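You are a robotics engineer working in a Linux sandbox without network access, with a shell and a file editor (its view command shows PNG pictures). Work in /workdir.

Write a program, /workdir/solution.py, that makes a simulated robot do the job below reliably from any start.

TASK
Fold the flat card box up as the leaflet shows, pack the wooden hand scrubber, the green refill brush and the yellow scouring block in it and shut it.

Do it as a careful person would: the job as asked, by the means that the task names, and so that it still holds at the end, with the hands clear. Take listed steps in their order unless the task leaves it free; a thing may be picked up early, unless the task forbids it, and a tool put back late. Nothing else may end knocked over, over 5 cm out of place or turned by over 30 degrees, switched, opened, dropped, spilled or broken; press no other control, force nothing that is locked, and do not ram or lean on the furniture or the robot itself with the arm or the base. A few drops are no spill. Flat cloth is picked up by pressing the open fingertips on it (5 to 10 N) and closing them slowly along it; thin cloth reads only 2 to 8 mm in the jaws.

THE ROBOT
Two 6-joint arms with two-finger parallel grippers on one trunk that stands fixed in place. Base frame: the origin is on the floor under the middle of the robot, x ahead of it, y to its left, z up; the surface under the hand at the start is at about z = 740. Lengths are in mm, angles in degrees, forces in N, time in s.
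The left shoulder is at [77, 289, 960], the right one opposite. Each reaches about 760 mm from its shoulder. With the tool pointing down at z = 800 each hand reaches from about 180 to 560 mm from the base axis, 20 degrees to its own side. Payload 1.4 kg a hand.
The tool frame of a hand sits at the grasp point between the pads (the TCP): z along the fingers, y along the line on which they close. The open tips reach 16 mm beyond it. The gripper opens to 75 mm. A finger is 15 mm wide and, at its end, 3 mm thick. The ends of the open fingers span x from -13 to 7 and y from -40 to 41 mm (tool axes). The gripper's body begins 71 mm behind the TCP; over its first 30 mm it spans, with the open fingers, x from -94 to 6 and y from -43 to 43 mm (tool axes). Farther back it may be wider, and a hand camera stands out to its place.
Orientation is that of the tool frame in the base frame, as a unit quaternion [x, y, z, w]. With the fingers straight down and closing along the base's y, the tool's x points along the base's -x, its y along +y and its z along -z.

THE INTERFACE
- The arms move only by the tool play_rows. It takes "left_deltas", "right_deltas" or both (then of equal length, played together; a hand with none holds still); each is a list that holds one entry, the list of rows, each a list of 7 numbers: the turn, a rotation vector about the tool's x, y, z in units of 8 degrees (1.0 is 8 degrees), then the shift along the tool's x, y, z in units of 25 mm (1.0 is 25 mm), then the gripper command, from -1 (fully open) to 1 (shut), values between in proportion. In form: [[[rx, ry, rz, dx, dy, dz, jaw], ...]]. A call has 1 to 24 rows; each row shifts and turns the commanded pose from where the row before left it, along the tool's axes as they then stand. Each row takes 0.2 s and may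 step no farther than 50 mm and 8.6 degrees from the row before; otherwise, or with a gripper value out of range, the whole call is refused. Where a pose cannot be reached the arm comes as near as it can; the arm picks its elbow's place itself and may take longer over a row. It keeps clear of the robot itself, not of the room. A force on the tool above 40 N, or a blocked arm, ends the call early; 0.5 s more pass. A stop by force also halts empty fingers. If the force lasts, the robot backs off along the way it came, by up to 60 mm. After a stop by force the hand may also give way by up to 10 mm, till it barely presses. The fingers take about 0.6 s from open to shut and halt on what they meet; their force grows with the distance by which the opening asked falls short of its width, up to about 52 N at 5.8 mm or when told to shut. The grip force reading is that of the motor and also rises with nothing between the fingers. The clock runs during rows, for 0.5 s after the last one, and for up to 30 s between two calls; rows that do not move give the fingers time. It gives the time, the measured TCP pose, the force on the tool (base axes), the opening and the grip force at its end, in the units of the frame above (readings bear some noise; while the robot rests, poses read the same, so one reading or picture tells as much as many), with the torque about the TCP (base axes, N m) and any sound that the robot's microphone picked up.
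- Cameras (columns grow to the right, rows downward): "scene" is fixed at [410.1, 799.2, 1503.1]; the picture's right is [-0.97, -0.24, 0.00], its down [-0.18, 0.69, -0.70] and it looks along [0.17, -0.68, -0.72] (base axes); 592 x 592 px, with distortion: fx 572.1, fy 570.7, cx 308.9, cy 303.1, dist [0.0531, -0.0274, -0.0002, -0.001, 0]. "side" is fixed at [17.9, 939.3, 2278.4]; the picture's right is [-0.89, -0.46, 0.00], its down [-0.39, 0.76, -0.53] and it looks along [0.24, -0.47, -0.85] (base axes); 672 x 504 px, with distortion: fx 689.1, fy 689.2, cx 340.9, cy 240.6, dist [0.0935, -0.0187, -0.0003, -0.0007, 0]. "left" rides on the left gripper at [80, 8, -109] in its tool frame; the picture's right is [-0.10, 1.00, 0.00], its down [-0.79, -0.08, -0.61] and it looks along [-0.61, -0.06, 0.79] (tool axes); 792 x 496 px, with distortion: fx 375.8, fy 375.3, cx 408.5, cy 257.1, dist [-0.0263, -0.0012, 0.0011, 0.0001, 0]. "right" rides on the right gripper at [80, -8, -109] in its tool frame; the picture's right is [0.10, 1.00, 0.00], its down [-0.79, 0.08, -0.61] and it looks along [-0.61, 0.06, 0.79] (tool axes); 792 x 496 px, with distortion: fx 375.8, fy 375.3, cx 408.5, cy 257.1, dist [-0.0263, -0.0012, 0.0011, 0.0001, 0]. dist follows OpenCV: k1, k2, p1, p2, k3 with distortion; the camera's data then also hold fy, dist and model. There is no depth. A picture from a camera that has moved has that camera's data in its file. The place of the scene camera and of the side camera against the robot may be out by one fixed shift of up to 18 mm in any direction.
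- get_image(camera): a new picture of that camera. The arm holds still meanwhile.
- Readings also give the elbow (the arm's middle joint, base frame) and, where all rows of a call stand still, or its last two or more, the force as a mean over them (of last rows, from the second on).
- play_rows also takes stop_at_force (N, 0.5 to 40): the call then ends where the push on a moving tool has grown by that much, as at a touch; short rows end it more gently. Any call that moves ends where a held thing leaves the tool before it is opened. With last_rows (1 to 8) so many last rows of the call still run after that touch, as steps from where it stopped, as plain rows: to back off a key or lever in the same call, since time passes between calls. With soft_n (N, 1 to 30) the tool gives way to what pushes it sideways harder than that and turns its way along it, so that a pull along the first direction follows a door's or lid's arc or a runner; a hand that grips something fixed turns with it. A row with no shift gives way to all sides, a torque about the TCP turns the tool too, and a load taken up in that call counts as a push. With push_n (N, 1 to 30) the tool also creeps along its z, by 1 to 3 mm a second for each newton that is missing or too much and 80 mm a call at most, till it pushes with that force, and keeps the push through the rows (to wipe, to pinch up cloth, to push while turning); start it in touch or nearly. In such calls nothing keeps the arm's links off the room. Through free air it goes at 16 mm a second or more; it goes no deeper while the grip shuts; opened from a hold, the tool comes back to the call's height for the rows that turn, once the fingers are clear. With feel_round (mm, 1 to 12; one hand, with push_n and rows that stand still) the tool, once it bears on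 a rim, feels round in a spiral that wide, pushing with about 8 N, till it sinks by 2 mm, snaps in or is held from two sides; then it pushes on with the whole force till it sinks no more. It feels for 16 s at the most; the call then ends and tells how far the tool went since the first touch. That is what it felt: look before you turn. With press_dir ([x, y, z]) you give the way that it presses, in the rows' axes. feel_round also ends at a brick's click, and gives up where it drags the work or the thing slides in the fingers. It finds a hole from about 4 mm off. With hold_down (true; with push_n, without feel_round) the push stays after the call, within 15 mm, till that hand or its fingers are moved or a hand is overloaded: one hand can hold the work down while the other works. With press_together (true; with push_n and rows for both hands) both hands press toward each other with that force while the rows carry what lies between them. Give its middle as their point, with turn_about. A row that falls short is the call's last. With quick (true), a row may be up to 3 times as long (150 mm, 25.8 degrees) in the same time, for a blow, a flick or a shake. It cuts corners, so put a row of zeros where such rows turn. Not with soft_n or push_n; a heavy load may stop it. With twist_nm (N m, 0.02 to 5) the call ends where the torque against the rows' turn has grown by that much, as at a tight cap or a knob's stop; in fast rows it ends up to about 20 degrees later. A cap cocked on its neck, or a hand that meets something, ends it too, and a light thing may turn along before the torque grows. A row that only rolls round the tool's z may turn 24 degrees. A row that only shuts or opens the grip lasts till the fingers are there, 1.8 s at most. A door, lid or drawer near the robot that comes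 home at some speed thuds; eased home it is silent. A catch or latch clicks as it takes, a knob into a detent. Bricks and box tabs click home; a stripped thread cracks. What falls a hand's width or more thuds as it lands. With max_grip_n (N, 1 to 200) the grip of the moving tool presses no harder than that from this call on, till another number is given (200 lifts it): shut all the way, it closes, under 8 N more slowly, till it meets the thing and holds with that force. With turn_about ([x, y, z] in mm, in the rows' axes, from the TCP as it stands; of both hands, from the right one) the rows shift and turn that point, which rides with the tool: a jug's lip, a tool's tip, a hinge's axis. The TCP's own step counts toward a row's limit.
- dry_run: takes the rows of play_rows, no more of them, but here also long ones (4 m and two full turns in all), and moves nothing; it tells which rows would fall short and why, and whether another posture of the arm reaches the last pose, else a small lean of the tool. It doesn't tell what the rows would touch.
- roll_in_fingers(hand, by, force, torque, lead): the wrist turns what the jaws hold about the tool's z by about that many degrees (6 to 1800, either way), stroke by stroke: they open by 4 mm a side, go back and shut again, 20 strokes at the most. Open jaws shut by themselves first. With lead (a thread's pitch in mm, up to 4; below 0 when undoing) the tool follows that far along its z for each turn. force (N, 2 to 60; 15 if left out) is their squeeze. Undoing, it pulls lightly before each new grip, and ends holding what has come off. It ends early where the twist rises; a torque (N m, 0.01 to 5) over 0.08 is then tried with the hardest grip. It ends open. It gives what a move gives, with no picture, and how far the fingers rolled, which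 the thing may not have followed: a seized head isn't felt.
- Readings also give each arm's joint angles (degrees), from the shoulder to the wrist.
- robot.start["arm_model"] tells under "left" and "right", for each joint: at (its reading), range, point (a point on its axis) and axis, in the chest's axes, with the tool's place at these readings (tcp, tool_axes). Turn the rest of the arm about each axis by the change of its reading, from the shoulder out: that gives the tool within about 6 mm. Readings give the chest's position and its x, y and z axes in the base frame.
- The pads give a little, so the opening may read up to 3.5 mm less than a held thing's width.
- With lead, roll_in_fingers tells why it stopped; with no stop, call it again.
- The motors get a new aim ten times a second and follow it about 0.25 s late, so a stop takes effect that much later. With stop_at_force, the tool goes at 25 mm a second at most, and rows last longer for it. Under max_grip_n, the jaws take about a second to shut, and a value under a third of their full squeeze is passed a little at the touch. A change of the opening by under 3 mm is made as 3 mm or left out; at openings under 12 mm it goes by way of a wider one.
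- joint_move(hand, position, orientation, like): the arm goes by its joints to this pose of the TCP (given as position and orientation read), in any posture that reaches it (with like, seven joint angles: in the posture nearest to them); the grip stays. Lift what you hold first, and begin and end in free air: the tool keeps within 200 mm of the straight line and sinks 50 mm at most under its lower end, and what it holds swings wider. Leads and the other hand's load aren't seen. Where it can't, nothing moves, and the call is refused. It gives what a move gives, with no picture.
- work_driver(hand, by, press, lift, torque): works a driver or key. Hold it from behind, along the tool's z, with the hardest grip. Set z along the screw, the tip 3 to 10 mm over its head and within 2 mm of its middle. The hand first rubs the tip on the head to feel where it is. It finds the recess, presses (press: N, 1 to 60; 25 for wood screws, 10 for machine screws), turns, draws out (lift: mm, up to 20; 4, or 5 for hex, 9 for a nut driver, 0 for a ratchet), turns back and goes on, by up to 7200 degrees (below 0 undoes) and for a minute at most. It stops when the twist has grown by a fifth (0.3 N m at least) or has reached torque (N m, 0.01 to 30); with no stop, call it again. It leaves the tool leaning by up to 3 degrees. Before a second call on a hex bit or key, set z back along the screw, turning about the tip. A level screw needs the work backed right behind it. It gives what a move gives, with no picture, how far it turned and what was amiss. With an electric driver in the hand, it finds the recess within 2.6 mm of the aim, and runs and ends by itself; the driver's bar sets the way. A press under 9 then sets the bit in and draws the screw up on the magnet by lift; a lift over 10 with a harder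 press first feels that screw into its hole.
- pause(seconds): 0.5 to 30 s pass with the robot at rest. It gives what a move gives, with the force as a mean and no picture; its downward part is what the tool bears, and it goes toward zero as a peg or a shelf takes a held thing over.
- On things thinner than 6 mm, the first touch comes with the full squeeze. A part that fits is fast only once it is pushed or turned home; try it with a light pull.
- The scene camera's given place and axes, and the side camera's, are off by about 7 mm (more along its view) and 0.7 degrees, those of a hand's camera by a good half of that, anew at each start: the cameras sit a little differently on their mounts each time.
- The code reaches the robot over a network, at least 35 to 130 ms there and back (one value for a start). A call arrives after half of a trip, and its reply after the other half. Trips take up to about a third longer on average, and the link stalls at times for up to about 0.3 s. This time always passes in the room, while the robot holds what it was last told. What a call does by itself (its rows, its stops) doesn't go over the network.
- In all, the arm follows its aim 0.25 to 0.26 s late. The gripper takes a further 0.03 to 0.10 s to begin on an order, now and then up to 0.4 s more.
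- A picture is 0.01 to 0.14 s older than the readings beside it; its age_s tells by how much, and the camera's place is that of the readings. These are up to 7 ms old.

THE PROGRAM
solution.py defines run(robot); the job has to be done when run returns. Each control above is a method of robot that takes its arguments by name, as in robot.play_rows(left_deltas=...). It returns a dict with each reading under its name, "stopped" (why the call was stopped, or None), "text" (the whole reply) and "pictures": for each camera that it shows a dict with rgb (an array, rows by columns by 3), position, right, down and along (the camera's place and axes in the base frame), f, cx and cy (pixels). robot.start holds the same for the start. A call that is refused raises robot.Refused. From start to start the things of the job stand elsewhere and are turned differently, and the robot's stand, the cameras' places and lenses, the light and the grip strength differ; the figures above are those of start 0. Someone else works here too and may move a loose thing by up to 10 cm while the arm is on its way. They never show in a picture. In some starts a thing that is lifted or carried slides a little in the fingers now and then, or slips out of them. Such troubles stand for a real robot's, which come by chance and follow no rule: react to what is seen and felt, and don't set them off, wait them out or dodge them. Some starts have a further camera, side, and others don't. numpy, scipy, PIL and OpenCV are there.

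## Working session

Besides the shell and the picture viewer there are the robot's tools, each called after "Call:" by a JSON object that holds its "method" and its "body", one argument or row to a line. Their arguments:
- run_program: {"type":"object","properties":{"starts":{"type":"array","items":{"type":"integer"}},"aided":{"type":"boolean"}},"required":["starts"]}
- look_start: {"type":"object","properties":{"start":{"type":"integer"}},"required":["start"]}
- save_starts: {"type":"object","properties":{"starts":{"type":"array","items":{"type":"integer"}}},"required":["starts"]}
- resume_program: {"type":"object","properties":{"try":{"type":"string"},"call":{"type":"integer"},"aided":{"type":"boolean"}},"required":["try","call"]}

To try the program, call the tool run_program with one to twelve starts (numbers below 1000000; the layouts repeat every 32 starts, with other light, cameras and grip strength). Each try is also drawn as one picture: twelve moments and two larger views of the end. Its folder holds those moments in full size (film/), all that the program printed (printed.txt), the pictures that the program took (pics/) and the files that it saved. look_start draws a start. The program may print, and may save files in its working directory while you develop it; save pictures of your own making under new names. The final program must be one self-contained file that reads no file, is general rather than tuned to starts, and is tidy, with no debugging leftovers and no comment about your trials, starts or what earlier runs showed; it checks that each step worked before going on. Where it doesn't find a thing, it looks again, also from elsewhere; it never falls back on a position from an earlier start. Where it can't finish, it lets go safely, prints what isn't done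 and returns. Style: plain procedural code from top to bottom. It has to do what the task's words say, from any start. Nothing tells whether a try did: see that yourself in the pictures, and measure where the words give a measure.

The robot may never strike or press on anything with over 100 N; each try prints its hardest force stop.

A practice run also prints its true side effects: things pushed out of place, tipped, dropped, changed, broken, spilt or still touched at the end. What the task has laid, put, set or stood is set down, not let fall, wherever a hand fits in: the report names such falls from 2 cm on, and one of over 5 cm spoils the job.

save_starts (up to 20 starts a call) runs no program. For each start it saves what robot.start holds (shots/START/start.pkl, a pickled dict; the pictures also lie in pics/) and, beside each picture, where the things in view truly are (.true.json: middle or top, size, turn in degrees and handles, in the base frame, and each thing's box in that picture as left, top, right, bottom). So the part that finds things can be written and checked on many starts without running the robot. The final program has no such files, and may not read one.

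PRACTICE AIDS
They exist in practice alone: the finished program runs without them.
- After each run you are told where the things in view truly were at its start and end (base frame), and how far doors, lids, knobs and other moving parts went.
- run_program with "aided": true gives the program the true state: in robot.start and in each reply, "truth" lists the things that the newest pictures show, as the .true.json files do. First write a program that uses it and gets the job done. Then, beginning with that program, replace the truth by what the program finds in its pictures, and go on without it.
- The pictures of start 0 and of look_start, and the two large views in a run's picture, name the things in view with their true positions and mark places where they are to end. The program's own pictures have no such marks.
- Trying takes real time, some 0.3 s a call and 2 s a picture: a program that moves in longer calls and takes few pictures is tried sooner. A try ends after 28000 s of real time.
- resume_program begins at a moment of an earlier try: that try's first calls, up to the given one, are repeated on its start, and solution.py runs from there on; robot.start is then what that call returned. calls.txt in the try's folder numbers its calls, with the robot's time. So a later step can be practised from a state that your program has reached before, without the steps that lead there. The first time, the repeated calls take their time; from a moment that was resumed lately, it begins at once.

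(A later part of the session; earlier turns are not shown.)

```bash
cd /workdir/dev; cat a_geom.py b_move.py
```

```text
import cv2
import numpy as np
from scipy.ndimage import binary_closing, binary_fill_holes, binary_opening, distance_transform_edt, map_coordinates
from scipy.optimize import least_squares
from scipy.spatial.transform import Rotation

HANDS = ('left', 'right')
SIDE = {'left': 1, 'right': -1}
OTHER = {'left': 'right', 'right': 'left'}
TABLE = 740.
S = {}  # what is known so far: the robot, each hand, the box


class Setback(Exception):
    """A step did not work."""


# ---------------------------------------------------------------- poses (4 x 4, any batch shape)

def vec(*parts):
    return np.stack(np.broadcast_arrays(*[np.asarray(p, float) for p in parts]), -1)


def shift(t):
    t = np.asarray(t, float)
    T = np.zeros(t.shape[:-1] + (4, 4)) + np.eye(4)
    T[..., :3, 3] = t
    return T


def turn(v):
    """Rotation by a rotation vector in degrees."""
    v = np.radians(v)
    T = shift(0 * v)
    T[..., :3, :3] = Rotation.from_rotvec(v.reshape(-1, 3)).as_matrix().reshape(v.shape + (3,))
    return T


def turn_of(T):
    return np.degrees(Rotation.from_matrix(T[:3, :3]).as_rotvec())


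def axis_turn(i, j, angle):
    a = np.radians(angle)
    T = np.zeros(np.shape(a) + (4, 4)) + np.eye(4)
    T[..., i, i] = T[..., j, j] = np.cos(a)
    T[..., j, i] = np.sin(a)
    T[..., i, j] = -np.sin(a)
    return T


def rx(angle):
    return axis_turn(1, 2, angle)


def ry(angle):
    return axis_turn(2, 0, angle)


def rz(angle):
    return axis_turn(0, 1, angle)


def inv(T):
    return np.linalg.inv(T)


def apply(T, X):
    """Carries the points X (n x 3, or one) by T."""
    X = np.asarray(X, float)
    t = T[..., :3, 3] if X.ndim == 1 else T[..., None, :3, 3]
    return X @ np.swapaxes(T[..., :3, :3], -1, -2) + t


def between(A, B, t):
    t = np.asarray(t, float)[..., None]
    return shift(t * (B - A)[:3, 3]) @ A @ turn(t * turn_of(inv(A) @ B))


def nudge(x, about):
    return shift(x[:3] + about) @ turn(x[3:6]) @ shift(-about)


def norm(v):
    return np.linalg.norm(v, axis=-1)


def cosd(a):
    return np.cos(np.radians(a))


def sind(a):
    return np.sin(np.radians(a))


def atand(y, x):
    return np.degrees(np.arctan2(y, x))


def wrap(a):
    return (a + 180) % 360 - 180


def first(items):
    return items[0]


def join(*groups):
    return [np.concatenate(parts) for parts in zip(*groups)]


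def leaning(P):
    """Tool orientations from rows of (lean toward x, lean toward y, roll): where the wrist goes."""
    return turn(vec(-P[..., 1], P[..., 0], 0)) @ rz(P[..., 2]) @ DOWN


def backed(T, distance):
    return T @ shift([0, 0, -distance])


DOWN = ry(180)


# ---------------------------------------------------------------- the arm

LIMITS = np.array([[-148, 173], [-88, 118], [25, 175], [-88, 88], [2, 178], [-118, 118]], float)
UPPER, FORE, WRIST, TOOL = 264., np.array([245., 0, 60]), 74., np.array([44., 0, 166.25])
FRICTION = np.array([.42, 1.3, .9, .85, .85, .65])  # degrees of lag at which a joint starts to move
STIFFNESS = np.radians([80, 80, 80, 10, 10, 10]) * 1000  # N mm a degree
FLEX = .1  # share of a load's deflection that the links add to the motors'
TIP = np.array([1.3, 0, 15.5])  # between the fingertips, tool frame


def shoulder(h):
    return np.array([60., 300 * SIDE[h], 960])


def links(h, q):
    """Frames of the six joints and of the TCP."""
    s, q = SIDE[h], np.moveaxis(np.asarray(q, float), -1, 0)
    F = [shift(shoulder(h)) @ rz(-s * q[0])]
    F.append(F[-1] @ shift([20, 0, 0]) @ ry(q[1]))
    F.append(F[-1] @ shift([0, 0, UPPER]) @ ry(q[2] - 90))
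    F.append(F[-1] @ shift(FORE) @ ry(q[3] - 90))
    F.append(F[-1] @ shift([0, 0, -WRIST]) @ rx(s * (q[4] - 90)))
    F.append(F[-1] @ rz(s * q[5]))
    return F + [F[-1] @ DOWN @ shift(TOOL)]


def fk(h, q):
    return links(h, q)[6]


def jacobian(h, q, point):
    """Shift (mm) and turn of a point of the tool for each radian of each joint."""
    F, s = links(h, q), SIDE[h]
    axes = [f[..., :3, i] * k for f, i, k in zip(F, (2, 1, 1, 1, 0, 2), (-s, 1, 1, 1, s, s))]
    shifts = [np.cross(axis, apply(F[6], point) - f[..., :3, 3]) for f, axis in zip(F, axes)]
    return np.concatenate([np.stack(shifts, -1), np.stack(axes, -1)], -2)


def ik(h, T):
    s, w = SIDE[h], apply(T, -TOOL) - shoulder(h)
    heading = atand(w[..., 1], w[..., 0])
    L = rz(-heading) @ T
    roll = np.degrees(np.arcsin(np.clip(L[..., 1, 2], -1, 1)))
    pitch = atand(-L[..., 0, 2], -L[..., 2, 2])
    out = norm(w[..., :2]) - 20 + WRIST * sind(pitch)
    up = w[..., 2] + WRIST * cosd(pitch)
    d, fore = np.hypot(out, up), norm(FORE)
    q2 = atand(out, up) - np.degrees(np.arccos(np.clip((UPPER**2 + d * d - fore**2) / (2 * UPPER * d), -1, 1)))
    elbow = np.degrees(np.arccos(np.clip((UPPER**2 + fore**2 - d * d) / (2 * UPPER * fore), -1, 1)))
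    q3 = 180 + atand(FORE[2], FORE[0]) - elbow - np.maximum(d - UPPER - fore, 0)
    M = rx(-roll) @ ry(-pitch) @ L @ DOWN
    return vec(-s * heading, q2, q3, pitch + 180 - q2 - q3, 90 + s * roll, s * atand(M[..., 1, 0], M[..., 0, 0]))


def margin(q):
    return np.minimum(q - LIMITS[:, 0], LIMITS[:, 1] - q).min(-1)


def true_pose(h, q=None, cal=None):
    """Where the TCP really is. cal holds the joints' offsets and the shifts of shoulder and tool."""
    cal = S[h]['cal'] if cal is None else cal
    q = S[h]['q'] - FLEX * S[h]['load'] if q is None else q
    return shift(cal[6:9]) @ fk(h, q + cal[:6]) @ shift(cal[9:])


def joints(h, T):
    cal = S[h]['cal']
    return ik(h, shift(-cal[6:9]) @ T @ shift(-cal[9:])) - cal[:6]


# ---------------------------------------------------------------- moving

def read_pose(h):
    T = shift(S['reply'][h + '_position'])
    T[:3, :3] = Rotation.from_quat(S['reply'][h + '_orientation']).as_matrix()
    return T


def listen(reply):
    S['clicks'] += str(reply.get('heard')).count('click')


def read(reply):
    """Takes in a reply; the pose reading refines the rounded joint angles."""
    S['reply'] = reply
    listen(reply)
    for h in HANDS:
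        q = np.delete(reply[h + '_joint angles'], 2)
        T, T0 = read_pose(h), fk(h, q)
        miss = np.r_[(T - T0)[:3, 3], np.radians(turn_of(T @ inv(T0)))]
        weight = np.repeat([10, 1000], 3)
        A = np.vstack([np.radians(jacobian(h, q, np.zeros(3))) * weight[:, None], np.eye(6) * 30])
        S[h]['q'] = q + np.linalg.lstsq(A, np.r_[miss * weight, np.zeros(6)], rcond=None)[0]


def relax(h):
    """Commands the pose in which the arm stands: after a stop its last command is unknown."""
    hand, reply = S[h], S['reply']
    hand['command'], hand['load'] = hand['q'].copy(), np.zeros(6)
    try:
        read(S['robot'].joint_move(hand=h, position=list(reply[h + '_position']),
                                   orientation=list(reply[h + '_orientation']), like=list(reply[h + '_joint angles'])))
    except S['robot'].Refused:
        debug('REFUSED')
        read(S['robot'].pause(seconds=.5))


def send(h, commands, gaps=None, insist=True, **options):
    """Plays joint commands, one a row (more where the step is long), with the openings in mm."""
    hand, rows, path = S[h], [], [S[h]['command']]
    for i, q in enumerate(commands):
        q = np.clip(q, LIMITS[:, 0] + [1, 1, -9, 1, 1, 1], LIMITS[:, 1] - 1)
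        step = inv(fk(h, path[-1])) @ fk(h, q)
        n = int(max(norm(step[:3, 3]) / 42, norm(turn_of(step)) / 7.5)) + 1
        path += list(np.linspace(path[-1], q, n + 1)[1:])
        if gaps is not None:
            hand['gap'] = float(gaps[min(i, len(gaps) - 1)])
        T = fk(h, path[-n - 1:])
        for step in inv(T[:-1]) @ T[1:]:
            rows.append(np.r_[turn_of(step) / 8, step[:3, 3] / 25, 1 - hand['gap'] / 37.5].tolist())
    for i in range(0, len(rows), 24):
        hand['command'] = path[min(i + 24, len(rows))]
        read(S['robot'].play_rows(**{h + '_deltas': [rows[i:i + 24]]}, **options))
        debug_reply()
        stopped, text = S['reply']['stopped'], S['reply']['text']
        if stopped or 'out of reach' in text:
            harmless = insist and ('held thing' in stopped if stopped else 'from this posture' in text)
            for arm in (OTHER[h], h):
                wanted, load = S[arm]['command'], S[arm]['load']
                relax(arm)
                if harmless:
                    send(arm, [wanted] * 2, insist=False)
                    S[arm]['load'] = load
            if not harmless:
                raise Setback(f'the {h} arm was held up')


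def load_for(h, q, force, point=TIP):
    """The joints' deflection with which a point of the tool pushes with this force."""
    return (np.asarray(force, float)[..., None] * jacobian(h, q, point)[..., :3, :]).sum(-2) / STIFFNESS


def follow(h, path, gaps=None, load=0., tail=2):
    """Runs through joint positions, with the lag of friction and of a load added in advance."""
    hand, commands = S[h], []
    last = hand['q'] - FLEX * hand['load']
    drag = np.clip((hand['command'] - hand['q'] - hand['load']) / FRICTION, -1, 1)
    loads = np.broadcast_to(load, np.shape(path))
    for q, load in zip(path, loads):
        drag = np.clip(drag + (q - last) / .15 + (load - hand['load']) / FRICTION, -1, 1)
        commands.append(q + FRICTION * drag + (1 + FLEX) * load)
        last, hand['load'] = q, load
    send(h, commands + commands[-1:] * tail, gaps)


def settle(h, q):
    """Takes out what is left of the lag, in free air."""
    hand = S[h]
    for _ in range(4):
        if norm(apply(fk(h, q), TIP) - apply(fk(h, hand['q']), TIP)) < 1.2:
            break
        miss, lag = q - hand['q'], hand['command'] - hand['q']
        command = np.where(lag * np.sign(miss) > .75 * FRICTION, hand['command'] + .9 * miss,
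                           q + .85 * FRICTION * np.sign(miss))
        send(h, [np.where(np.abs(miss) < .08, hand['command'], command)] * 2)


def line(h, T, step=15):
    A = true_pose(h)
    swing = np.abs(joints(h, T) - joints(h, A))
    n = int(max(norm((T - A)[:3, 3]) / step, norm(turn_of(inv(A) @ T)) / 6, *swing[:4] / 3)) + 1
    return joints(h, between(A, T, np.arange(1, n + 1) / n))


def go(h, T, step=15, gap=None, force=(0, 0, 0), point=TIP, exact=False):
    """Moves along a straight line; a force builds up on the way, an earlier one fades."""
    path = line(h, T, step)
    load = np.linspace(S[h]['load'], load_for(h, path[-1], force, point), len(path) + 1)[1:]
    follow(h, path, None if gap is None else [gap], load)
    if exact:
        settle(h, path[-1])


def slack(h, q):
    """The force at the fingertips that each joint's friction stands for."""
    return np.linalg.pinv(np.swapaxes(jacobian(h, q, TIP), -1, -2))[..., :3, :] * STIFFNESS * FRICTION


def split_load(h, q, load, point):
    """A load as a force at this point of the tool, and what that leaves over."""
    force = np.linalg.lstsq(load_for(h, q, np.eye(3), point).T, load, rcond=None)[0]
    return force, np.clip(load - load_for(h, q, force, point), -2, 2)


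def lag(h, q, point):
    """How far a point of the tool is from where these joint angles would put it."""
    miss = apply(fk(h, q), point) - apply(fk(h, S[h]['q'] - FLEX * S[h]['load']), point)
    if norm(miss) > 30:
        raise Setback(f'the {h} hand is far off its path')
    return miss


def push(h, poses, ways, force, gaps=None, most=12., point=TIP):
    """Moves through poses while pushing along these ways. Gives the force that the lag at the end calls for."""
    path = joints(h, poses)
    loads = load_for(h, path, ways, point)
    follow(h, path, gaps, force * loads, tail=1)
    give = ways[-1] @ jacobian(h, path[-1], point)[:3] @ np.radians(loads[-1])
    force = np.clip(force + .8 * lag(h, path[-1], point) @ ways[-1] / give, 0, most)
    follow(h, path[-1:], None, force * loads[-1], tail=1)
    return force


def servo(h, poses, gaps=None, most=12., gain=.8, point=TIP):
    """Moves through poses against a load, which is learnt from the lag and kept under most (N)."""
    path = joints(h, poses)
    force, rest = split_load(h, S[h]['q'], S[h]['load'], point)
    follow(h, path, gaps, load_for(h, path, force, point) + rest, tail=1)
    lag(h, path[-1], point)
    force, rest = split_load(h, path[-1], (1 + gain * FLEX) * S[h]['load'] + gain * (path[-1] - S[h]['q']), point)
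    follow(h, path[-1:], None, load_for(h, path[-1], force * min(1, most / (norm(force) + 1e-6)), point) + rest, tail=1)
    return norm(force)


def set_gap(h, gap, grip=200):
    send(h, [S[h]['command']] * 5, [gap], max_grip_n=grip)


def opening(h):
    return S['reply'][h + '_finger_gap']
```

```bash
cd /workdir/dev; cat b.sh ck.sh allmock.sh; cat c_model.py
```

```text
#!/bin/bash
# b.sh [STOP] [RUN STEP]   (env SHOWS=0 to skip the debug pictures)
cd /workdir/dev; r=None; [ -n "$2" ] && r="('$(basename $(ls -d ../runs/$2*|head -1))', $3)"
{ cat $(cat parts.txt) harness.py; echo "STOP, RESUME, SHOWS = ${1:-None}, $r, ${SHOWS:-1}"; [ -n "$EXTRA" ] && cat $EXTRA; } > ../solution.py; python3 -m py_compile ../solution.py; python3 -m pyflakes ../solution.py 2>/dev/null
#!/bin/bash
# ck.sh RUN : the call numbers of a run's checkpoints
for d in /workdir/runs/$1*; do echo -n "$(basename $d):"; grep -o "CHECKPOINT .*" $d/log.txt | while read _ n t _; do echo -n " ck_$n=$(awk -v t=$t '$4=="pause" && ($2-t)^2<.02 {print $1}' $d/calls.txt | tail -1)"; done; echo; done
#!/bin/bash
# allmock.sh [layouts] : kinematic dry runs from the synthetic checkpoints
mkdir -p /tmp/mk; cp /workdir/solution.py /tmp/mk/solution.py
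echo ${@:-$(seq 0 31)} | tr ' ' '\n' | xargs -P 2 -I{} sh -c 'OPENBLAS_NUM_THREADS=1 SOL=/tmp/mk/solution.py nice -n 15 python3 /workdir/dev/mock2.py syn_start{} 0 > /tmp/mk/{}.txt 2>&1'

# ---------------------------------------------------------------- the box
# The blank's frame has its origin under the middle of the base, y toward the lid and z up. A panel has a parent,
# the direction in which it leaves its crease, the crease's distance and an outline. A state of the box gives its
# place (x, y, yaw), how far it is tipped onto its back and each panel's angle; the values may be arrays.

CARD = 3.
PLACE = ('x', 'y', 'yaw')
UP = np.array([0, 0, 1.])


def mirrored(half):
    return half + [(-x, y) for x, y in half[::-1]]


PANELS = {
    'base': (None, (0, 0), 0, mirrored([(96.5, -76.6), (96.5, 76.4)])),
    'front wall': ('base', (0, -1), 76.6, mirrored([(97, -129.8), (97, -76.6)])),
    'wall top': ('front wall', (0, -1), 129.8, mirrored([(94.5, -136.6), (94.5, -129.8)])),
    'inner wall': ('wall top', (0, -1), 136.6, mirrored([(93, -187.3), (94.3, -136.6)])),
    'back wall': ('base', (0, 1), 76.4, mirrored([(97, 76.4), (97, 129.3)])),
    'lid': ('back wall', (0, 1), 129.3, mirrored([(92, 129.3), (92, 272.2)])),
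    'lid flap': ('lid', (0, 1), 272.2, mirrored([(88, 272.2), (77, 317)])),
}
for hand_name in HANDS:
    sx = -SIDE[hand_name]
    for part, parent, way, crease, outline in (
            ('side', 'base', (sx, 0), 96.5, [(96.5, -74), (150, -74), (150, 74), (96.5, 74)]),
            ('front ear', hand_name + ' side', (0, -1), 73.2,
             [(100, -132), (139.5, -132), (148, -112.5), (148, -73.2), (100, -73.2)]),
            ('back ear', hand_name + ' side', (0, 1), 73.2,
             [(100, 73.2), (148, 73.2), (148, 112.5), (139.5, 132), (100, 132)]),
            ('lid wing', 'lid', (sx, 0), 92,
             [(92, 132), (103, 137), (115, 147), (126, 160), (133, 172), (137, 185), (137, 248), (92, 265)])):
        PANELS[hand_name + ' ' + part] = (parent, way, crease, [(sx * x, y) for x, y in outline[::sx]])

SIDES, EARS, WINGS = ([name for name in PANELS if name.endswith(kind)] for kind in ('side', 'ear', 'wing'))

# On the flat blank: x out along the panel, y along its crease, z up.
CREASES = {name: rz(atand(dy, dx)) @ shift([distance, 0, CARD / 2]) for name, (_, (dx, dy), distance, _) in PANELS.items()}


def state(changes):
    return {**S['box'], **changes}


def stages(changes, at):
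    """The states at these places along a chain of changes; place 0 is the present state."""
    chain = [S['box']]
    for change in changes:
        chain.append({**chain[-1], **change})
    return {key: np.interp(at, np.arange(len(chain)), [box[key] for box in chain]) for key in S['box']}


def blank_pose(box=None):
    box = box or S['box']
    return shift(vec(box['x'], box['y'], TABLE)) @ rz(box['yaw'])


def folded(name, angle):
    return CREASES[name] @ ry(-np.asarray(angle, float)) @ inv(CREASES[name])


def panel_poses(box=None):
    """For each panel, what carries it from the flat blank to its place in the robot's frame."""
    box = box or S['box']
    poses = {'base': blank_pose(box) @ folded('back wall', -box['tip'])}
    for name, (parent, *_) in PANELS.items():
        if parent:
            poses[name] = poses[parent] @ folded(name, box[name])
    return poses


def plane(name, box=None):
    """The crease frame of a panel, turned with the panel."""
    return panel_poses(box)[name] @ CREASES[name]


def hinge(name):
    """The crease frame of a panel as it would be with the panel unfolded."""
    return plane(name, state({name: 0}))


def face(name, box, radius, along=0., off=0.):
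    """The point at a distance off from the outer face of a panel."""
    return (plane(name, box) @ shift(vec(radius, along, -CARD / 2 - np.asarray(off, float))))[..., :3, 3]


def lying():
    return [name for name, T in panel_poses().items() if T[2, 2] > .99 and T[2, 3] < TABLE + 15]


# ---------------------------------------------------------------- clearance (the arm as a set of balls)

FINGER_SECTIONS = [(15.5, -4.2, 6.8, 2.4), (-13, -26, 8.6, 7), (-29, -38.5, 9, 12), (-47, -62, 10, 19),
                   (-64, -94, 10, 27)]  # z, least x, most x, thickness
GRID = vec(*np.mgrid[100:1001:5, -600:751:5], TABLE)  # places on the table
TIP_BALLS = 18  # the first balls are those of the fingers' ends


def finger_section(z):
    sections = np.array(FINGER_SECTIONS[::-1])
    return [np.interp(z, sections[:, 0], sections[:, i]) for i in (1, 2, 3)]


def tool_balls(h):
    """Rows of middle, radius and the way in which the ball moves as the jaws open."""
    balls = []
    for z, n in ((12, 3), (0, 3), (-13, 3), (-28, 3), (-45, 4), (-63, 5)):
        x0, x1, thick = finger_section(z)
        r = thick / 2 + .5
        balls += [(x, s * thick / 2, z, r, s) for x in np.linspace(x0 + r, x1 - r, n) for s in (1, -1)]
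    balls += [(x, y, -87, 18, 0) for x in (-78, -44, -10) for y in (-27, 0, 27)]
    balls += [(-44, 0, z, 31, 0) for z in (-115, -145, -175)]
    balls += [(x, 0, -120, 8, 0) for x in (0, 20, 40, 60)] + [(87, 8 * SIDE[h], -117, 18, 0)]
    return np.array(balls)


TOOL_BALLS = {h: tool_balls(h) for h in HANDS}
LINK_BALLS = [(4, np.array([(64, 0, 0, 37)])), (3, np.array([(0, 0, 0, 44)])),
              (2, np.array([(0, 0, 0, 50)] + [(x, 0, 60, 38) for x in (40, 90, 140, 190)])),
              (1, np.array([(0, 0, z, 42) for z in (70, 135, 200)]))]


def arm_balls(h, q, gap):
    """Middles and radii."""
    F, tool = links(h, q + S[h]['cal'][:6]), TOOL_BALLS[h]
    middles = [apply(F[6], tool[:, :3] + vec(0, np.multiply.outer(gap, tool[:, 4]) / 2, 0))]
    middles += [apply(F[i], balls[:, :3]) for i, balls in LINK_BALLS]
    return np.concatenate(middles, -2) + S[h]['cal'][6:9], np.concatenate([tool[:, 3]] + [b[:, 3] for _, b in LINK_BALLS])


def box_distance(points, box=None, skip=()):
    least = np.full(points.shape[:-1], 1e6)
    for name, T in panel_poses(box).items():
        if name not in skip:
            outline = np.array(PANELS[name][3])
            X = apply(inv(T), points)
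            X -= np.clip(X, np.r_[outline.min(0), 0], np.r_[outline.max(0), CARD])
            least = np.minimum(least, np.einsum('...i,...i', X, X))
    return np.sqrt(least)


def body_distance(points):
    """To the plate that carries the arms, and to the trunk below it."""
    plate = np.hypot(np.maximum(points[..., 0] - 196, 0), np.maximum(np.abs(points[..., 2] - 853) - 45, 0))
    return np.minimum(plate, np.hypot(np.maximum(norm(points[..., :2]) - 120, 0), np.maximum(points[..., 2] - 853, 0)))


def cell_of(points):
    return (points[..., :2] - GRID[0, 0, :2]) / 5


def room_distance(points):
    """To the robot's body and to what stands on the table."""
    i, j = np.moveaxis(np.clip(cell_of(points) + .5, 0, np.array(GRID.shape[:2]) - 1).astype(int), -1, 0)
    least = body_distance(points)
    for height, beside in S['clutter']:
        least = np.minimum(least, np.hypot(beside[i, j], np.maximum(points[..., 2] - TABLE - height, 0)))
    return least


def arm_distance(points, balls):
    middles, radii = balls
    squared = (points**2).sum(-1)[..., None] - 2 * points @ middles.T + (middles**2).sum(-1)
    return (np.sqrt(np.maximum(squared, 0)) - radii).min(-1)


def other_arm(h):
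    return arm_balls(OTHER[h], S[OTHER[h]]['q'], opening(OTHER[h]))


def clearance(h, q, gap, box=None, other=None, skip=(), tips=True):
    """Least distance of the arm from box, room and other arm. With tips False the fingers' ends may touch box and
    table, and with 'tray' among what to skip they may go in among the things there."""
    middles, radii = arm_balls(h, q, gap)
    near, room = np.minimum(box_distance(middles, box, skip), middles[..., 2] - TABLE), room_distance(middles)
    near[..., :0 if tips else TIP_BALLS] = room[..., :TIP_BALLS * ('tray' in skip)] = 1e3
    apart = arm_distance(middles, other) - 12 if other else 1e3
    return (np.minimum(np.minimum(near, room), apart) - radii).min(-1)


RIM = {name: np.array([(*X, 0) for a, b in zip(outline, np.roll(outline, 1, 0))
                       for X in np.linspace(a, b, int(norm(b - a) / 40) + 1, endpoint=False)])
       for name, (*_, outline) in PANELS.items()}


def box_middle(box=None):
    """The centre of mass."""
    areas = {name: cv2.contourArea(np.float32(outline)) for name, (*_, outline) in PANELS.items()}
    return sum(areas[name] * apply(T, RIM[name].mean(0)) for name, T in panel_poses(box).items()) / sum(areas.values())


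def box_room(box):
    """How far the box is from anything in the room, and from tipping over the table's edge."""
    rooms = [room_distance(apply(T, RIM[name])).min(-1) for name, T in panel_poses(box).items()]
    return np.min(rooms + [box_middle(box)[..., 0] - S['edge'] - 30], 0)


def search(score, low, high):
    """The best set of parameters within bounds, and its score; score takes many sets at once."""
    rng = np.random.default_rng(S['attempt'])
    low, high = np.array(low, float), np.array(high, float)
    X = rng.uniform(low, high, (400, len(low)))
    for spread in (.2, .12, .08, .05, .03, .02):
        best = X[np.argsort(-score(X))[:8]]
        X = np.vstack([best, np.clip(np.repeat(best, 12, 0) + rng.normal(0, spread, (96, len(low))) * (high - low),
                                     low, high)])
    scores = score(X)
    return X[scores.argmax()], scores.max()


def merit(q, clear, wanted=12):
    """0 where the joints and the clearance leave enough to spare, about -1 where they leave nothing."""
    return np.minimum(margin(q) / 10 - 1, 0) + np.minimum(clear / wanted - 1, 0)


def stand_off(h, T, distance):
    """The pose so far back along the fingers; at the edge of its reach the hand tilts about the fingertips."""
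    def poses(P):
        return backed(T, distance) @ shift(TIP) @ turn(P) @ shift(-TIP)

    def spare(P):
        q = joints(h, poses(P))
        middles, radii = arm_balls(h, q, 0)
        return np.minimum(margin(q) - 4, 0) + np.minimum((body_distance(middles) - radii).min(-1), 0) / 3

    if spare(np.zeros(3)) == 0:
        return backed(T, distance)
    return poses(search(lambda P: spare(P) - norm(P) / 5, [-25] * 3, [25] * 3)[0])


def back_off(h, distance):
    go(h, stand_off(h, true_pose(h), distance))


PARKED = np.array([-30, 0, 95, 70, 90, 0.])


def travel(h, goal, gap=None):
    """Takes the arm through free air to these joint angles, by a detour where need be."""
    middles, radii = arm_balls(h, goal, 75)
    if 'holds' not in S[OTHER[h]] and (arm_distance(middles, other_arm(h)) - radii).min() < 45:
        park(OTHER[h])
    start, other = S[h]['q'], other_arm(h)
    gaps = {opening(h), opening(h) if gap is None else gap}
    rng = np.random.default_rng(0)

    def clear(q):
        return np.min([clearance(h, q, g, other=other) for g in gaps], 0)

    t = np.linspace(0, 1, 25)[:, None]
    rise = min(norm(middles - arm_balls(h, start, 75)[0]).max() / 3, 150) * t[:, 0]
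    wanted = np.minimum(np.minimum(clear(start) + rise, clear(goal) + rise[::-1]) - 2, 25)
    routes = [np.broadcast_to(start, (25, 6)) + t * (goal - start)]
    for size in (4, 8, 16, 30, 45):
        if (clear(routes[0]) >= wanted).all():
            break
        bends = rng.normal(0, size, (2, 60, 1, 6))
        tries = routes[0] + 6 * t * (1 - t) * (bends[0] * t + bends[1] * (1 - t))
        tries = np.concatenate([routes[0][None], np.clip(tries, LIMITS[:, 0] + 2, LIMITS[:, 1] - 2)])
        length = norm(np.diff(tries, axis=1)).sum(1)
        routes = tries[np.argsort(length / 100 - np.minimum(clear(tries) - wanted, 0).min(1))]
    if (clear(routes[0]) - wanted).min() < -8:
        debug('TRAVEL tight', h, (clear(routes[0]) - wanted).min())
    route = routes[0]
    along = np.r_[0, np.cumsum(np.abs(np.diff(route, axis=0)).max(1) + 1e-6)]
    n = int(along[-1] / 5) + 3
    at = along[-1] * (.6 * np.arange(1, n + 1) / n + .4 * sind(90 * np.arange(1, n + 1) / n)**2)
    follow(h, vec(*[np.interp(at, along, joint) for joint in route.T]), None if gap is None else [gap])


def park(h):
    if np.abs(S[h]['q'] - PARKED).max() > 4:
        travel(h, PARKED)
```

```bash
cd /workdir/dev; sed -n 1,330p d_fold.py
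```

```text
# ---------------------------------------------------------------- planning a stroke, holding the card down

GOOD, POOR = -1., -2.  # values of a plan: good enough as the box lies, and not to be tried


def plan_stroke(h, poses, gaps, boxes, low, high, cost, skip=(), other=None):
    """The best parameters of a stroke. poses(P) gives the tool's pose at each of the box's states."""
    def score(P):
        T = poses(P[:, None])
        q = joints(h, T)
        jumps = np.abs(np.diff(q, axis=1)).max((1, 2)) > 120
        return (merit(q, clearance(h, q, gaps, boxes, other, skip, False), 5).min(1) - cost(P) - 3 * jumps
                + merit(joints(h, backed(T[:, [0, -1]], 50)), 99).min(1) / 2)

    return search(score, low, high)


def swept_balls(h, poses, gap, force=(0, 0, 0)):
    """The room that an arm takes in these poses, and where it is commanded to be to push with this force."""
    q = joints(h, poses).reshape(-1, 6)
    middles, radii = arm_balls(h, np.vstack([q, q + load_for(h, q, force)]), gap)
    return middles.reshape(-1, 3), np.tile(radii, len(middles))


def off_table(points):
    return np.maximum(S['edge'] + 15 - points[..., 0], 0) / 10


def plan_hold(h, other, boxes, low, high, aim=(0, 0), leeway=(300, 300), height=CARD):
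    """A pose over the blank in which the shut fingertips press down, clear of the other arm and of the panels."""
    touched = lying() if height == CARD else FRONT

    def poses(P):
        return shift(vec(P[..., 3], P[..., 4], height)) @ leaning(P) @ shift(-TIP)

    def score(P):
        T = blank_pose() @ poses(P)
        q = joints(h, T)
        every = np.repeat(q[:, None], np.broadcast(*boxes.values()).size, 1)
        tips = np.repeat(apply(T, TIP)[:, None, None], every.shape[1], 1)
        clear = np.minimum(clearance(h, every, 0, boxes, tips=False), box_distance(tips, boxes, touched)[..., 0] - 6).min(1)
        pressed = q + load_for(h, q, -24 * UP)
        strain = np.maximum(np.abs(pressed - q).max(1) / 14 - 1, 0)
        middles, radii = arm_balls(h, np.array([q, pressed]), 0)
        clear = np.minimum(clear, (body_distance(middles) - radii).min((0, 2)) + 5)
        apart = (arm_distance(middles, other) - radii).min((0, 2))
        return (merit(q, np.minimum(clear, apart / 2)) + merit(joints(h, backed(T, 70)), 99) + merit(pressed, 99) / 2
                - norm(norm(slack(h, q))) / 25 + .25 - strain + np.minimum(apart / 60 - 1, 0) / 3 - off_table(apply(T, TIP))
                - (norm(P[:, :2]) / 100)**2 - norm((P[:, 3:] - aim) / leeway)**2)

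    best, value = search(score, (-50, -50, -180, *low), (50, 50, 180, *high))
    return poses(best), value


def hold(h, spot, against=(0, 0, 0), force=20):
    approach(h, blank_pose() @ spot, 70, 0)
    S[h]['holds'] = T = blank_pose() @ spot
    go(h, backed(T, 6), exact=True)
    q = joints(h, T)
    load = load_for(h, q, -force * UP)
    felt = np.linalg.solve(jacobian(h, q, TIP).T, STIFFNESS * (load + np.clip(load, -FRICTION, FRICTION)))[:3]
    go(h, T, step=2, force=-force * min(1, 25 / norm(felt), 14 / np.abs(load).max()) * UP)
    if norm(against):
        follow(h, [q], load=S[h]['load'] + load_for(h, q, against))
    hand, share = S[h], min(1, 28 / norm(S['reply'][h + '_wrist_force']))
    send(h, [hand['q'] + share * (hand['command'] - hand['q'])] * 2)
    show('holds', h)


def let_go(h):
    T = S[h].pop('holds')
    go(h, shift(4 * UP) @ T, step=2)
    go(h, stand_off(h, T, 70))


def ease_off(h, poses, gaps=None):
    follow(h, joints(h, poses), gaps, np.linspace(S[h]['load'], 0, len(poses) + 1)[1:])


def pusher(name, points, tilt, lean, flip, reach):
    """Poses in which the jaws close across a panel's crease and a fingertip is at the points. The wrist tilts
    outward and leans along the crease; reach is the fingertip's distance outward from the middle of the jaws."""
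    out, sign = outward(name), np.where(flip > 0, 1, -1)
    R = rz(atand(out[1], out[0])) @ ry(tilt) @ rx(lean) @ rz(-90 * sign) @ DOWN
    return shift(points) @ R @ shift(-TIP - vec(0, sign * reach, 0))


def outward(name):
    return (blank_pose() @ CREASES[name])[:3, 0]


def bear(h, T, finger, out, push):
    """Sets a fingertip on the table outside its place in pose T and pushes it inward. Gives the table's felt height."""
    go(h, shift(5 * out + 5 * UP) @ T, exact=True)
    q = joints(h, shift(5 * out - 1.5 * UP) @ T)
    follow(h, [q], load=load_for(h, q, -3 * UP, finger))
    felt = shift((apply(true_pose(h), finger) - apply(T, finger)) * UP)
    show('table', h, finger)
    q = joints(h, felt @ T)
    follow(h, [q, q], load=load_for(h, q, -push * out - [[2], [1]] * UP, finger), tail=1)
    show('bears', h, finger)
    return felt


def prying_cost(h, name, P, edge):
    """There must be bare table to start from, and the push must not be lost in the joints' friction."""
    q, out = joints(h, pusher(name, edge, P[..., 0], P[..., 1], P[..., 2], 37.5)), outward(name)
    return (off_table(edge + 8 * out) + np.maximum(1.5 - room_distance(edge + 15 * out) / 18, 0)
            + np.maximum(norm(out @ slack(h, q)) - 9, 0) / 12)


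def more_push():
    """Each new attempt pries harder, till the third."""
    return 1.5 * (S['attempt'] % 3)


def pry(h, name, P, edge, pushes):
    """Raises a flat panel's edge along these points: the outer finger bears on it and takes it along by friction."""
    out, pushes = outward(name), pushes + more_push()
    poses = pusher(name, edge, P[0], P[1], P[2], 37.5)
    finger = TIP + [0, 37.5 * np.sign(out @ poses[0][:3, 1]), 0]
    travel(h, joints(h, shift(5 * out + 35 * UP) @ poses[0]), 75)
    poses = bear(h, poses[0], finger, out, pushes[0]) @ poses
    q = joints(h, np.concatenate([poses[1:], shift(np.outer([0, 10, 20, 30], out)) @ poses[-1]]))
    follow(h, q, load=load_for(h, q, -np.r_[pushes[1:], pushes[-1] / 2, 0, 0, 0][:, None] * out, finger))
    show('pried', h, finger, h)


# ---------------------------------------------------------------- the sides and the lid's wings

FLAPS = {}  # width, middle of the straight edge, room along it, where the other hand may hold
for hand_name in HANDS:
    near, far = sorted((-55 * SIDE[hand_name], 15 * SIDE[hand_name]))
    FLAPS[hand_name + ' side'] = 53.5, 0, 25, (near, -55), (far, 55)
    FLAPS[hand_name + ' lid wing'] = 45, -212 * SIDE[hand_name], 12, (near, 165), (far, 255)


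def side_poses(name, P, a):
    """The parameters: tilt while prying, lean, which finger, place along the crease, tilt while pushing."""
    points = face(name, state({name: a}), FLAPS[name][0] + np.interp(a, [0, 45], [-4, -12.5]), P[..., 3], .5)
    points[..., 2] = np.maximum(points[..., 2], TABLE + 1.5)
    return pusher(name, points, P[..., 4], P[..., 1], P[..., 2], 17)


def first_angle(name):
    """Where the finger starts behind a panel: on the table, unless the panel stands well up."""
    return S['box'][name] - 22 if S['box'][name] > 35 else 0


def plan_side(h, name, goal):
    width, middle, room, *holding = FLAPS[name]
    a = np.array([0, 40, first_angle(name), 90, goal])
    used = np.arange(2 if a[2] else 0, 5)

    def poses(P):
        edge = face(name, state({name: a[:2]}), width, P[..., 3])
        prying = pusher(name, edge, P[..., 0], P[..., 1], P[..., 2], 37.5)
        return np.concatenate([prying, side_poses(name, P, a[2:])], -3)[..., used, :, :]

    def cost(P):
        prying = prying_cost(h, name, P, face(name, state({name: 0}), width, P[:, 3]))
        return (((P - [8, 0, 0, middle, 38]) / [30, 50, 99, 100, 50])**2).sum(1) + prying * (not a[2])

    P, value = plan_stroke(h, poses, np.where(used < 2, 75, 34), state({name: a[used]}), (6, -15, -1, middle - room, 25),
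                           (16, 15, 1, middle + room, 45), cost)
    out = outward(name)
    work = swept_balls(h, poses(P)[-2:], 34, -5 * out - 6 * UP)
    if not a[2]:
        work = join(work, swept_balls(h, poses(P)[:2], 75, -12 * out))
    aim, leeway = (0, P[3] * PANELS[name][1][0]), (300, 300 if a[2] else 100)
    spot, held = plan_hold(OTHER[h], work, state({name: a[2:]}), *holding, aim, leeway) if value > POOR else (None, 0)
    return value + held, h, P, spot


def pushed_angle(name, T, gap):
    """The angle to which the fingertips, at pose T, push a panel from its outer face; gap's sign picks the finger."""
    X = apply(inv(hinge(name)) @ T, [(x, gap / 2 + y * np.sign(gap), 15.5) for x in (-4.2, 6.8) for y in (0, 2.4)])
    return ((atand(X[:, 2], X[:, 0]) + 90) % 360 - 90 + atand(CARD / 2, norm(X[:, ::2]))).max()


def fold_side(name, goal, h, P, spot):
    """Gets a finger under the panel and pushes it over to the goal, from where it springs back."""
    finger, out, aim, felt = TIP + [0, 17 * np.sign(P[2]), 0], outward(name), first_angle(name), np.eye(4)
    hold(OTHER[h], spot, (3 + more_push()) * out)
    approach(h, side_poses(name, P, aim), 55, 34)
    ears = [ear for ear in EARS if PANELS[ear][0] == name and S['box'][ear] < 5]
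    S['unsure'] = [([name], ANGLES)] + [(ears, np.arange(-36, 1, 4))] * bool(ears)
    if S['box'][name] < 6:
        pry(h, name, P, face(name, state({name: np.linspace(0, 44, 8)}), FLAPS[name][0], P[3]), np.full(8, 10.))
    if aim:
        go(h, side_poses(name, P, aim), exact=True)
    else:
        start = shift(4 * out) @ side_poses(name, P, 0)
        travel(h, joints(h, shift(15 * out + 25 * UP) @ start), 34)
        felt = bear(h, start, finger, out, 5)
    force = 3
    for _ in range(16):
        aim = pushed_angle(name, inv(felt) @ true_pose(h), 2 * finger[1])
        debug(' [%.0f %.1fN r%.0f]' % (aim, force, norm(apply(inv(hinge(name)) @ inv(felt) @ true_pose(h), finger)[::2])), end='')
        if aim > goal - 2:
            break
        a = aim + min(goal - aim, 18) * np.array([1, 2, 3]) / 3
        ways = plane(name, state({name: a + np.interp(a, [0, 45], [40, 0])}))[:, :3, 2]
        force = push(h, felt @ side_poses(name, P, a), ways, force, most=12 if goal > 100 else 5, point=finger)
    show('over', h, finger, h)
    ease_off(h, side_poses(name, P, np.linspace(aim, min(aim, 90) - 20, 9)))
    set_gap(h, 60)
    back_off(h, 50)
    S['box'].update(dict.fromkeys(ears, -14))
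    let_go(OTHER[h])


# ---------------------------------------------------------------- the ears

def ear_poses(name, P, a):
    """The shut fingertips go round low down, but lift the ear over the slots in the base. The parameters are the
    tool's leans and roll, at 0 and at 155."""
    low = apply(inv(CREASES[name]) @ CREASES[PANELS[name][0]], [6, 0, 0])[1]
    points = face(name, state({name: a}), 47, low, 4)
    points[..., 2] = TABLE + np.interp(a, [45, 95, 115, 150], [8.5, 20, 21, 12])
    late = np.clip(np.asarray(a) / 155, 0, 1)[..., None]
    return shift(points) @ leaning(P[..., :3] * (1 - late) + (P[..., 3:] + P[..., :3] * [0, 0, 1]) * late) @ shift(-TIP)


def plan_ear(h, name, goal):
    """The fingers must meet the ear at its lower edge: higher up they would push the side over instead."""
    a = np.array([-30, 0, 30, 55, 110, goal - 5])
    planes = plane(name, state({name: a, PANELS[name][0]: 88}))
    x0, x1, thick = finger_section(-29)
    corners = [(x, y, -29) for x in (x0, x1) for y in (-thick, thick)]

    def cost(P):
        spare = -apply(inv(planes) @ ear_poses(name, P[:, None], a), corners)[..., 2].max(2)
        return np.maximum([4, 11, 10, 5, -8, -2] - spare, 0).max(1) / 10 + ((P / [120, 120, 999, 90, 90, 400])**2).sum(1)

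    P, value = plan_stroke(h, lambda P: ear_poses(name, P, a), 0, None, (-45, -45, -180, -40, -40, -120),
                           (45, 45, 180, 40, 40, 120), cost, [name])
    work = swept_balls(h, ear_poses(name, P, a), 0, 4 * planes[:, :3, 2])
    spot, held = plan_hold(OTHER[h], work, state({name: a[1::2]}), (-70, -120), (70, 160)) if value > POOR else (None, 0)
    return value + held, h, P, spot


def fold_ear(name, goal, h, P, spot):
    a = np.linspace(S['box'][name] - 20, goal, 31)
    hold(OTHER[h], spot)
    approach(h, ear_poses(name, P, a[0]), 60, 0)
    S['unsure'] = [([PANELS[name][0]], ANGLES[14:25]), ([name], np.arange(-32, 113, 4))]
    path, ways, force = ear_poses(name, P, a), plane(name, state({name: a + 10}))[:, :3, 2], 0
    go(h, path[0], exact=True)
    for i in range(1, 31, 5):
        force = push(h, path[i:i + 5], ways[i:i + 5], force, most=6)
        debug(' [%.0f %.1fN]' % (a[i + 4], force), end='')
    show('over', h, TIP, h)
    ease_off(h, ear_poses(name, P, np.linspace(goal, 60, 14)))
    back_off(h, 60)
    S['box'][name] = 85
    let_go(OTHER[h])


# ---------------------------------------------------------------- the front wall

ROLL = np.array([  # front wall, both creases of its top, fingertip from the inner wall's crease, tilt, opening
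    (0, 0, 42, 44, 0), (20, 6, 36, 44, 0), (45, 14, 32, 40, 0), (75, 14, 30, 35, 36), (90, 24, 31, 35, 66),
    (90, 55, 33, 42, 72), (90, 80, 35, 36, 62), (90, 105, 36, 25, 48), (90, 130, 37, 10, 38), (90, 150, 38, 0, 27)], float)
FRONT = ('front wall', 'wall top', 'inner wall')
SEATED = dict(zip(FRONT, (90, 84, 96)))
FRONT_STATES = np.array([(wall, *top) for wall in range(0, 61, 10) for top in (
    (0, 0), (10, 0), (20, 2), (30, 5), (42, 8), (52, 18), (57, 35), (57, 51))] + [(90, 70, 108), (90, 84, 96)])


def rolled():
    return S['box']['wall top'] + S['box']['inner wall']


def roll_state(k):
    wall, top, radius, tilt, gap = [np.interp(k, np.arange(len(ROLL)), column) for column in ROLL.T]
    if rolled() < 70:
        wall = np.maximum(wall, S['box']['front wall'] - 8)
        top = np.maximum(top, np.minimum(rolled() + np.minimum(top, 16), 80))
    return state(dict(zip(FRONT, (wall, top / 2, top / 2)))), radius, tilt, gap


def roll_poses(P, k):
    """The inner finger pushes the inner wall up and over, while the outer one comes to back the front wall.
    The parameters: tilt while prying, lean, which finger, place along the crease."""
    box, radius, tilt, gap = roll_state(k)
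    points = face('inner wall', box, radius, P[..., 3], 1.5)
    points[..., 2] = np.maximum(points[..., 2], TABLE + 4)
    return pusher('front wall', points, tilt, P[..., 1], P[..., 2], -gap / 2)


def plan_front(h, name, _):
    k = np.array([0, 0, 2, 4, 6, 9])
    flat = state(dict.fromkeys(FRONT, np.zeros(1)))

    def poses(P):
        edge = face(name, flat, 110.7, P[..., 3])
        return np.concatenate([pusher(name, edge, P[..., 0], P[..., 1], P[..., 2], 37.5), roll_poses(P, k[1:])], -3)

    def cost(P):
        return (((P - [8, 0, 0, 0]) / [30, 40, 99, 60])**2).sum(1) + prying_cost(h, name, P, face(name, flat, 110.7, P[:, 3]))

    P, value = plan_stroke(h, poses, [75, *ROLL[k[1:], 4]], roll_state(k)[0], (6, -12, -1, -18), (16, 12, 1, 18), cost, FRONT)
    work = swept_balls(h, poses(P), 50, -5 * outward(name) - 2 * UP)
    spot, held = plan_hold(OTHER[h], work, roll_state(k[1::2])[0], (-70, 0), (70, 55), (0, 15)) if value > POOR else (None, 0)
    return value + held, h, P, spot


def fold_front(name, _, h, P, spot):
    """Raises the front wall, rolls the inner wall over it and seats the tabs. A wall that has sprung back half rolled
    is stood up again by the outer finger."""
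    out, begin = outward(name), 0 if rolled() < 70 else 6
    start = shift((38 if begin else 15) * out) @ roll_poses(P, begin)
    hold(OTHER[h], spot, (1 + more_push()) * out)
    approach(h, start, 70, ROLL[begin, 4])
    S['unsure'] = [(FRONT, FRONT_STATES)]
    if face('inner wall', S['box'], 50.7)[2] < TABLE + 9 and not begin:
        a = np.linspace(0, 22, 13)
        pry(h, name, P, face('inner wall', state(dict.fromkeys(FRONT, a)), 50.7, P[3]), np.interp(a, [2, 10], [10, 8]))
        go(h, stand_off(h, start, 50), gap=0)
    go(h, start, exact=True)
    go(h, roll_poses(P, begin), step=5)
    for k in range(begin, len(ROLL) - 1):
        steps = k + np.arange(1, 7) / 6
        force = servo(h, roll_poses(P, steps), roll_state(steps)[3], most=9)
        show('k%d %.0fN gap %.0f' % (k + 1, force, opening(h)), h, TIP, h if k in (1, 4, 8) else None)
    seat_tabs(h, *pusher(name, face(name, state({name: 90}), np.array([9, 27]), P[3], -5), 0, P[1], P[2], 0))
    let_go(OTHER[h])
```

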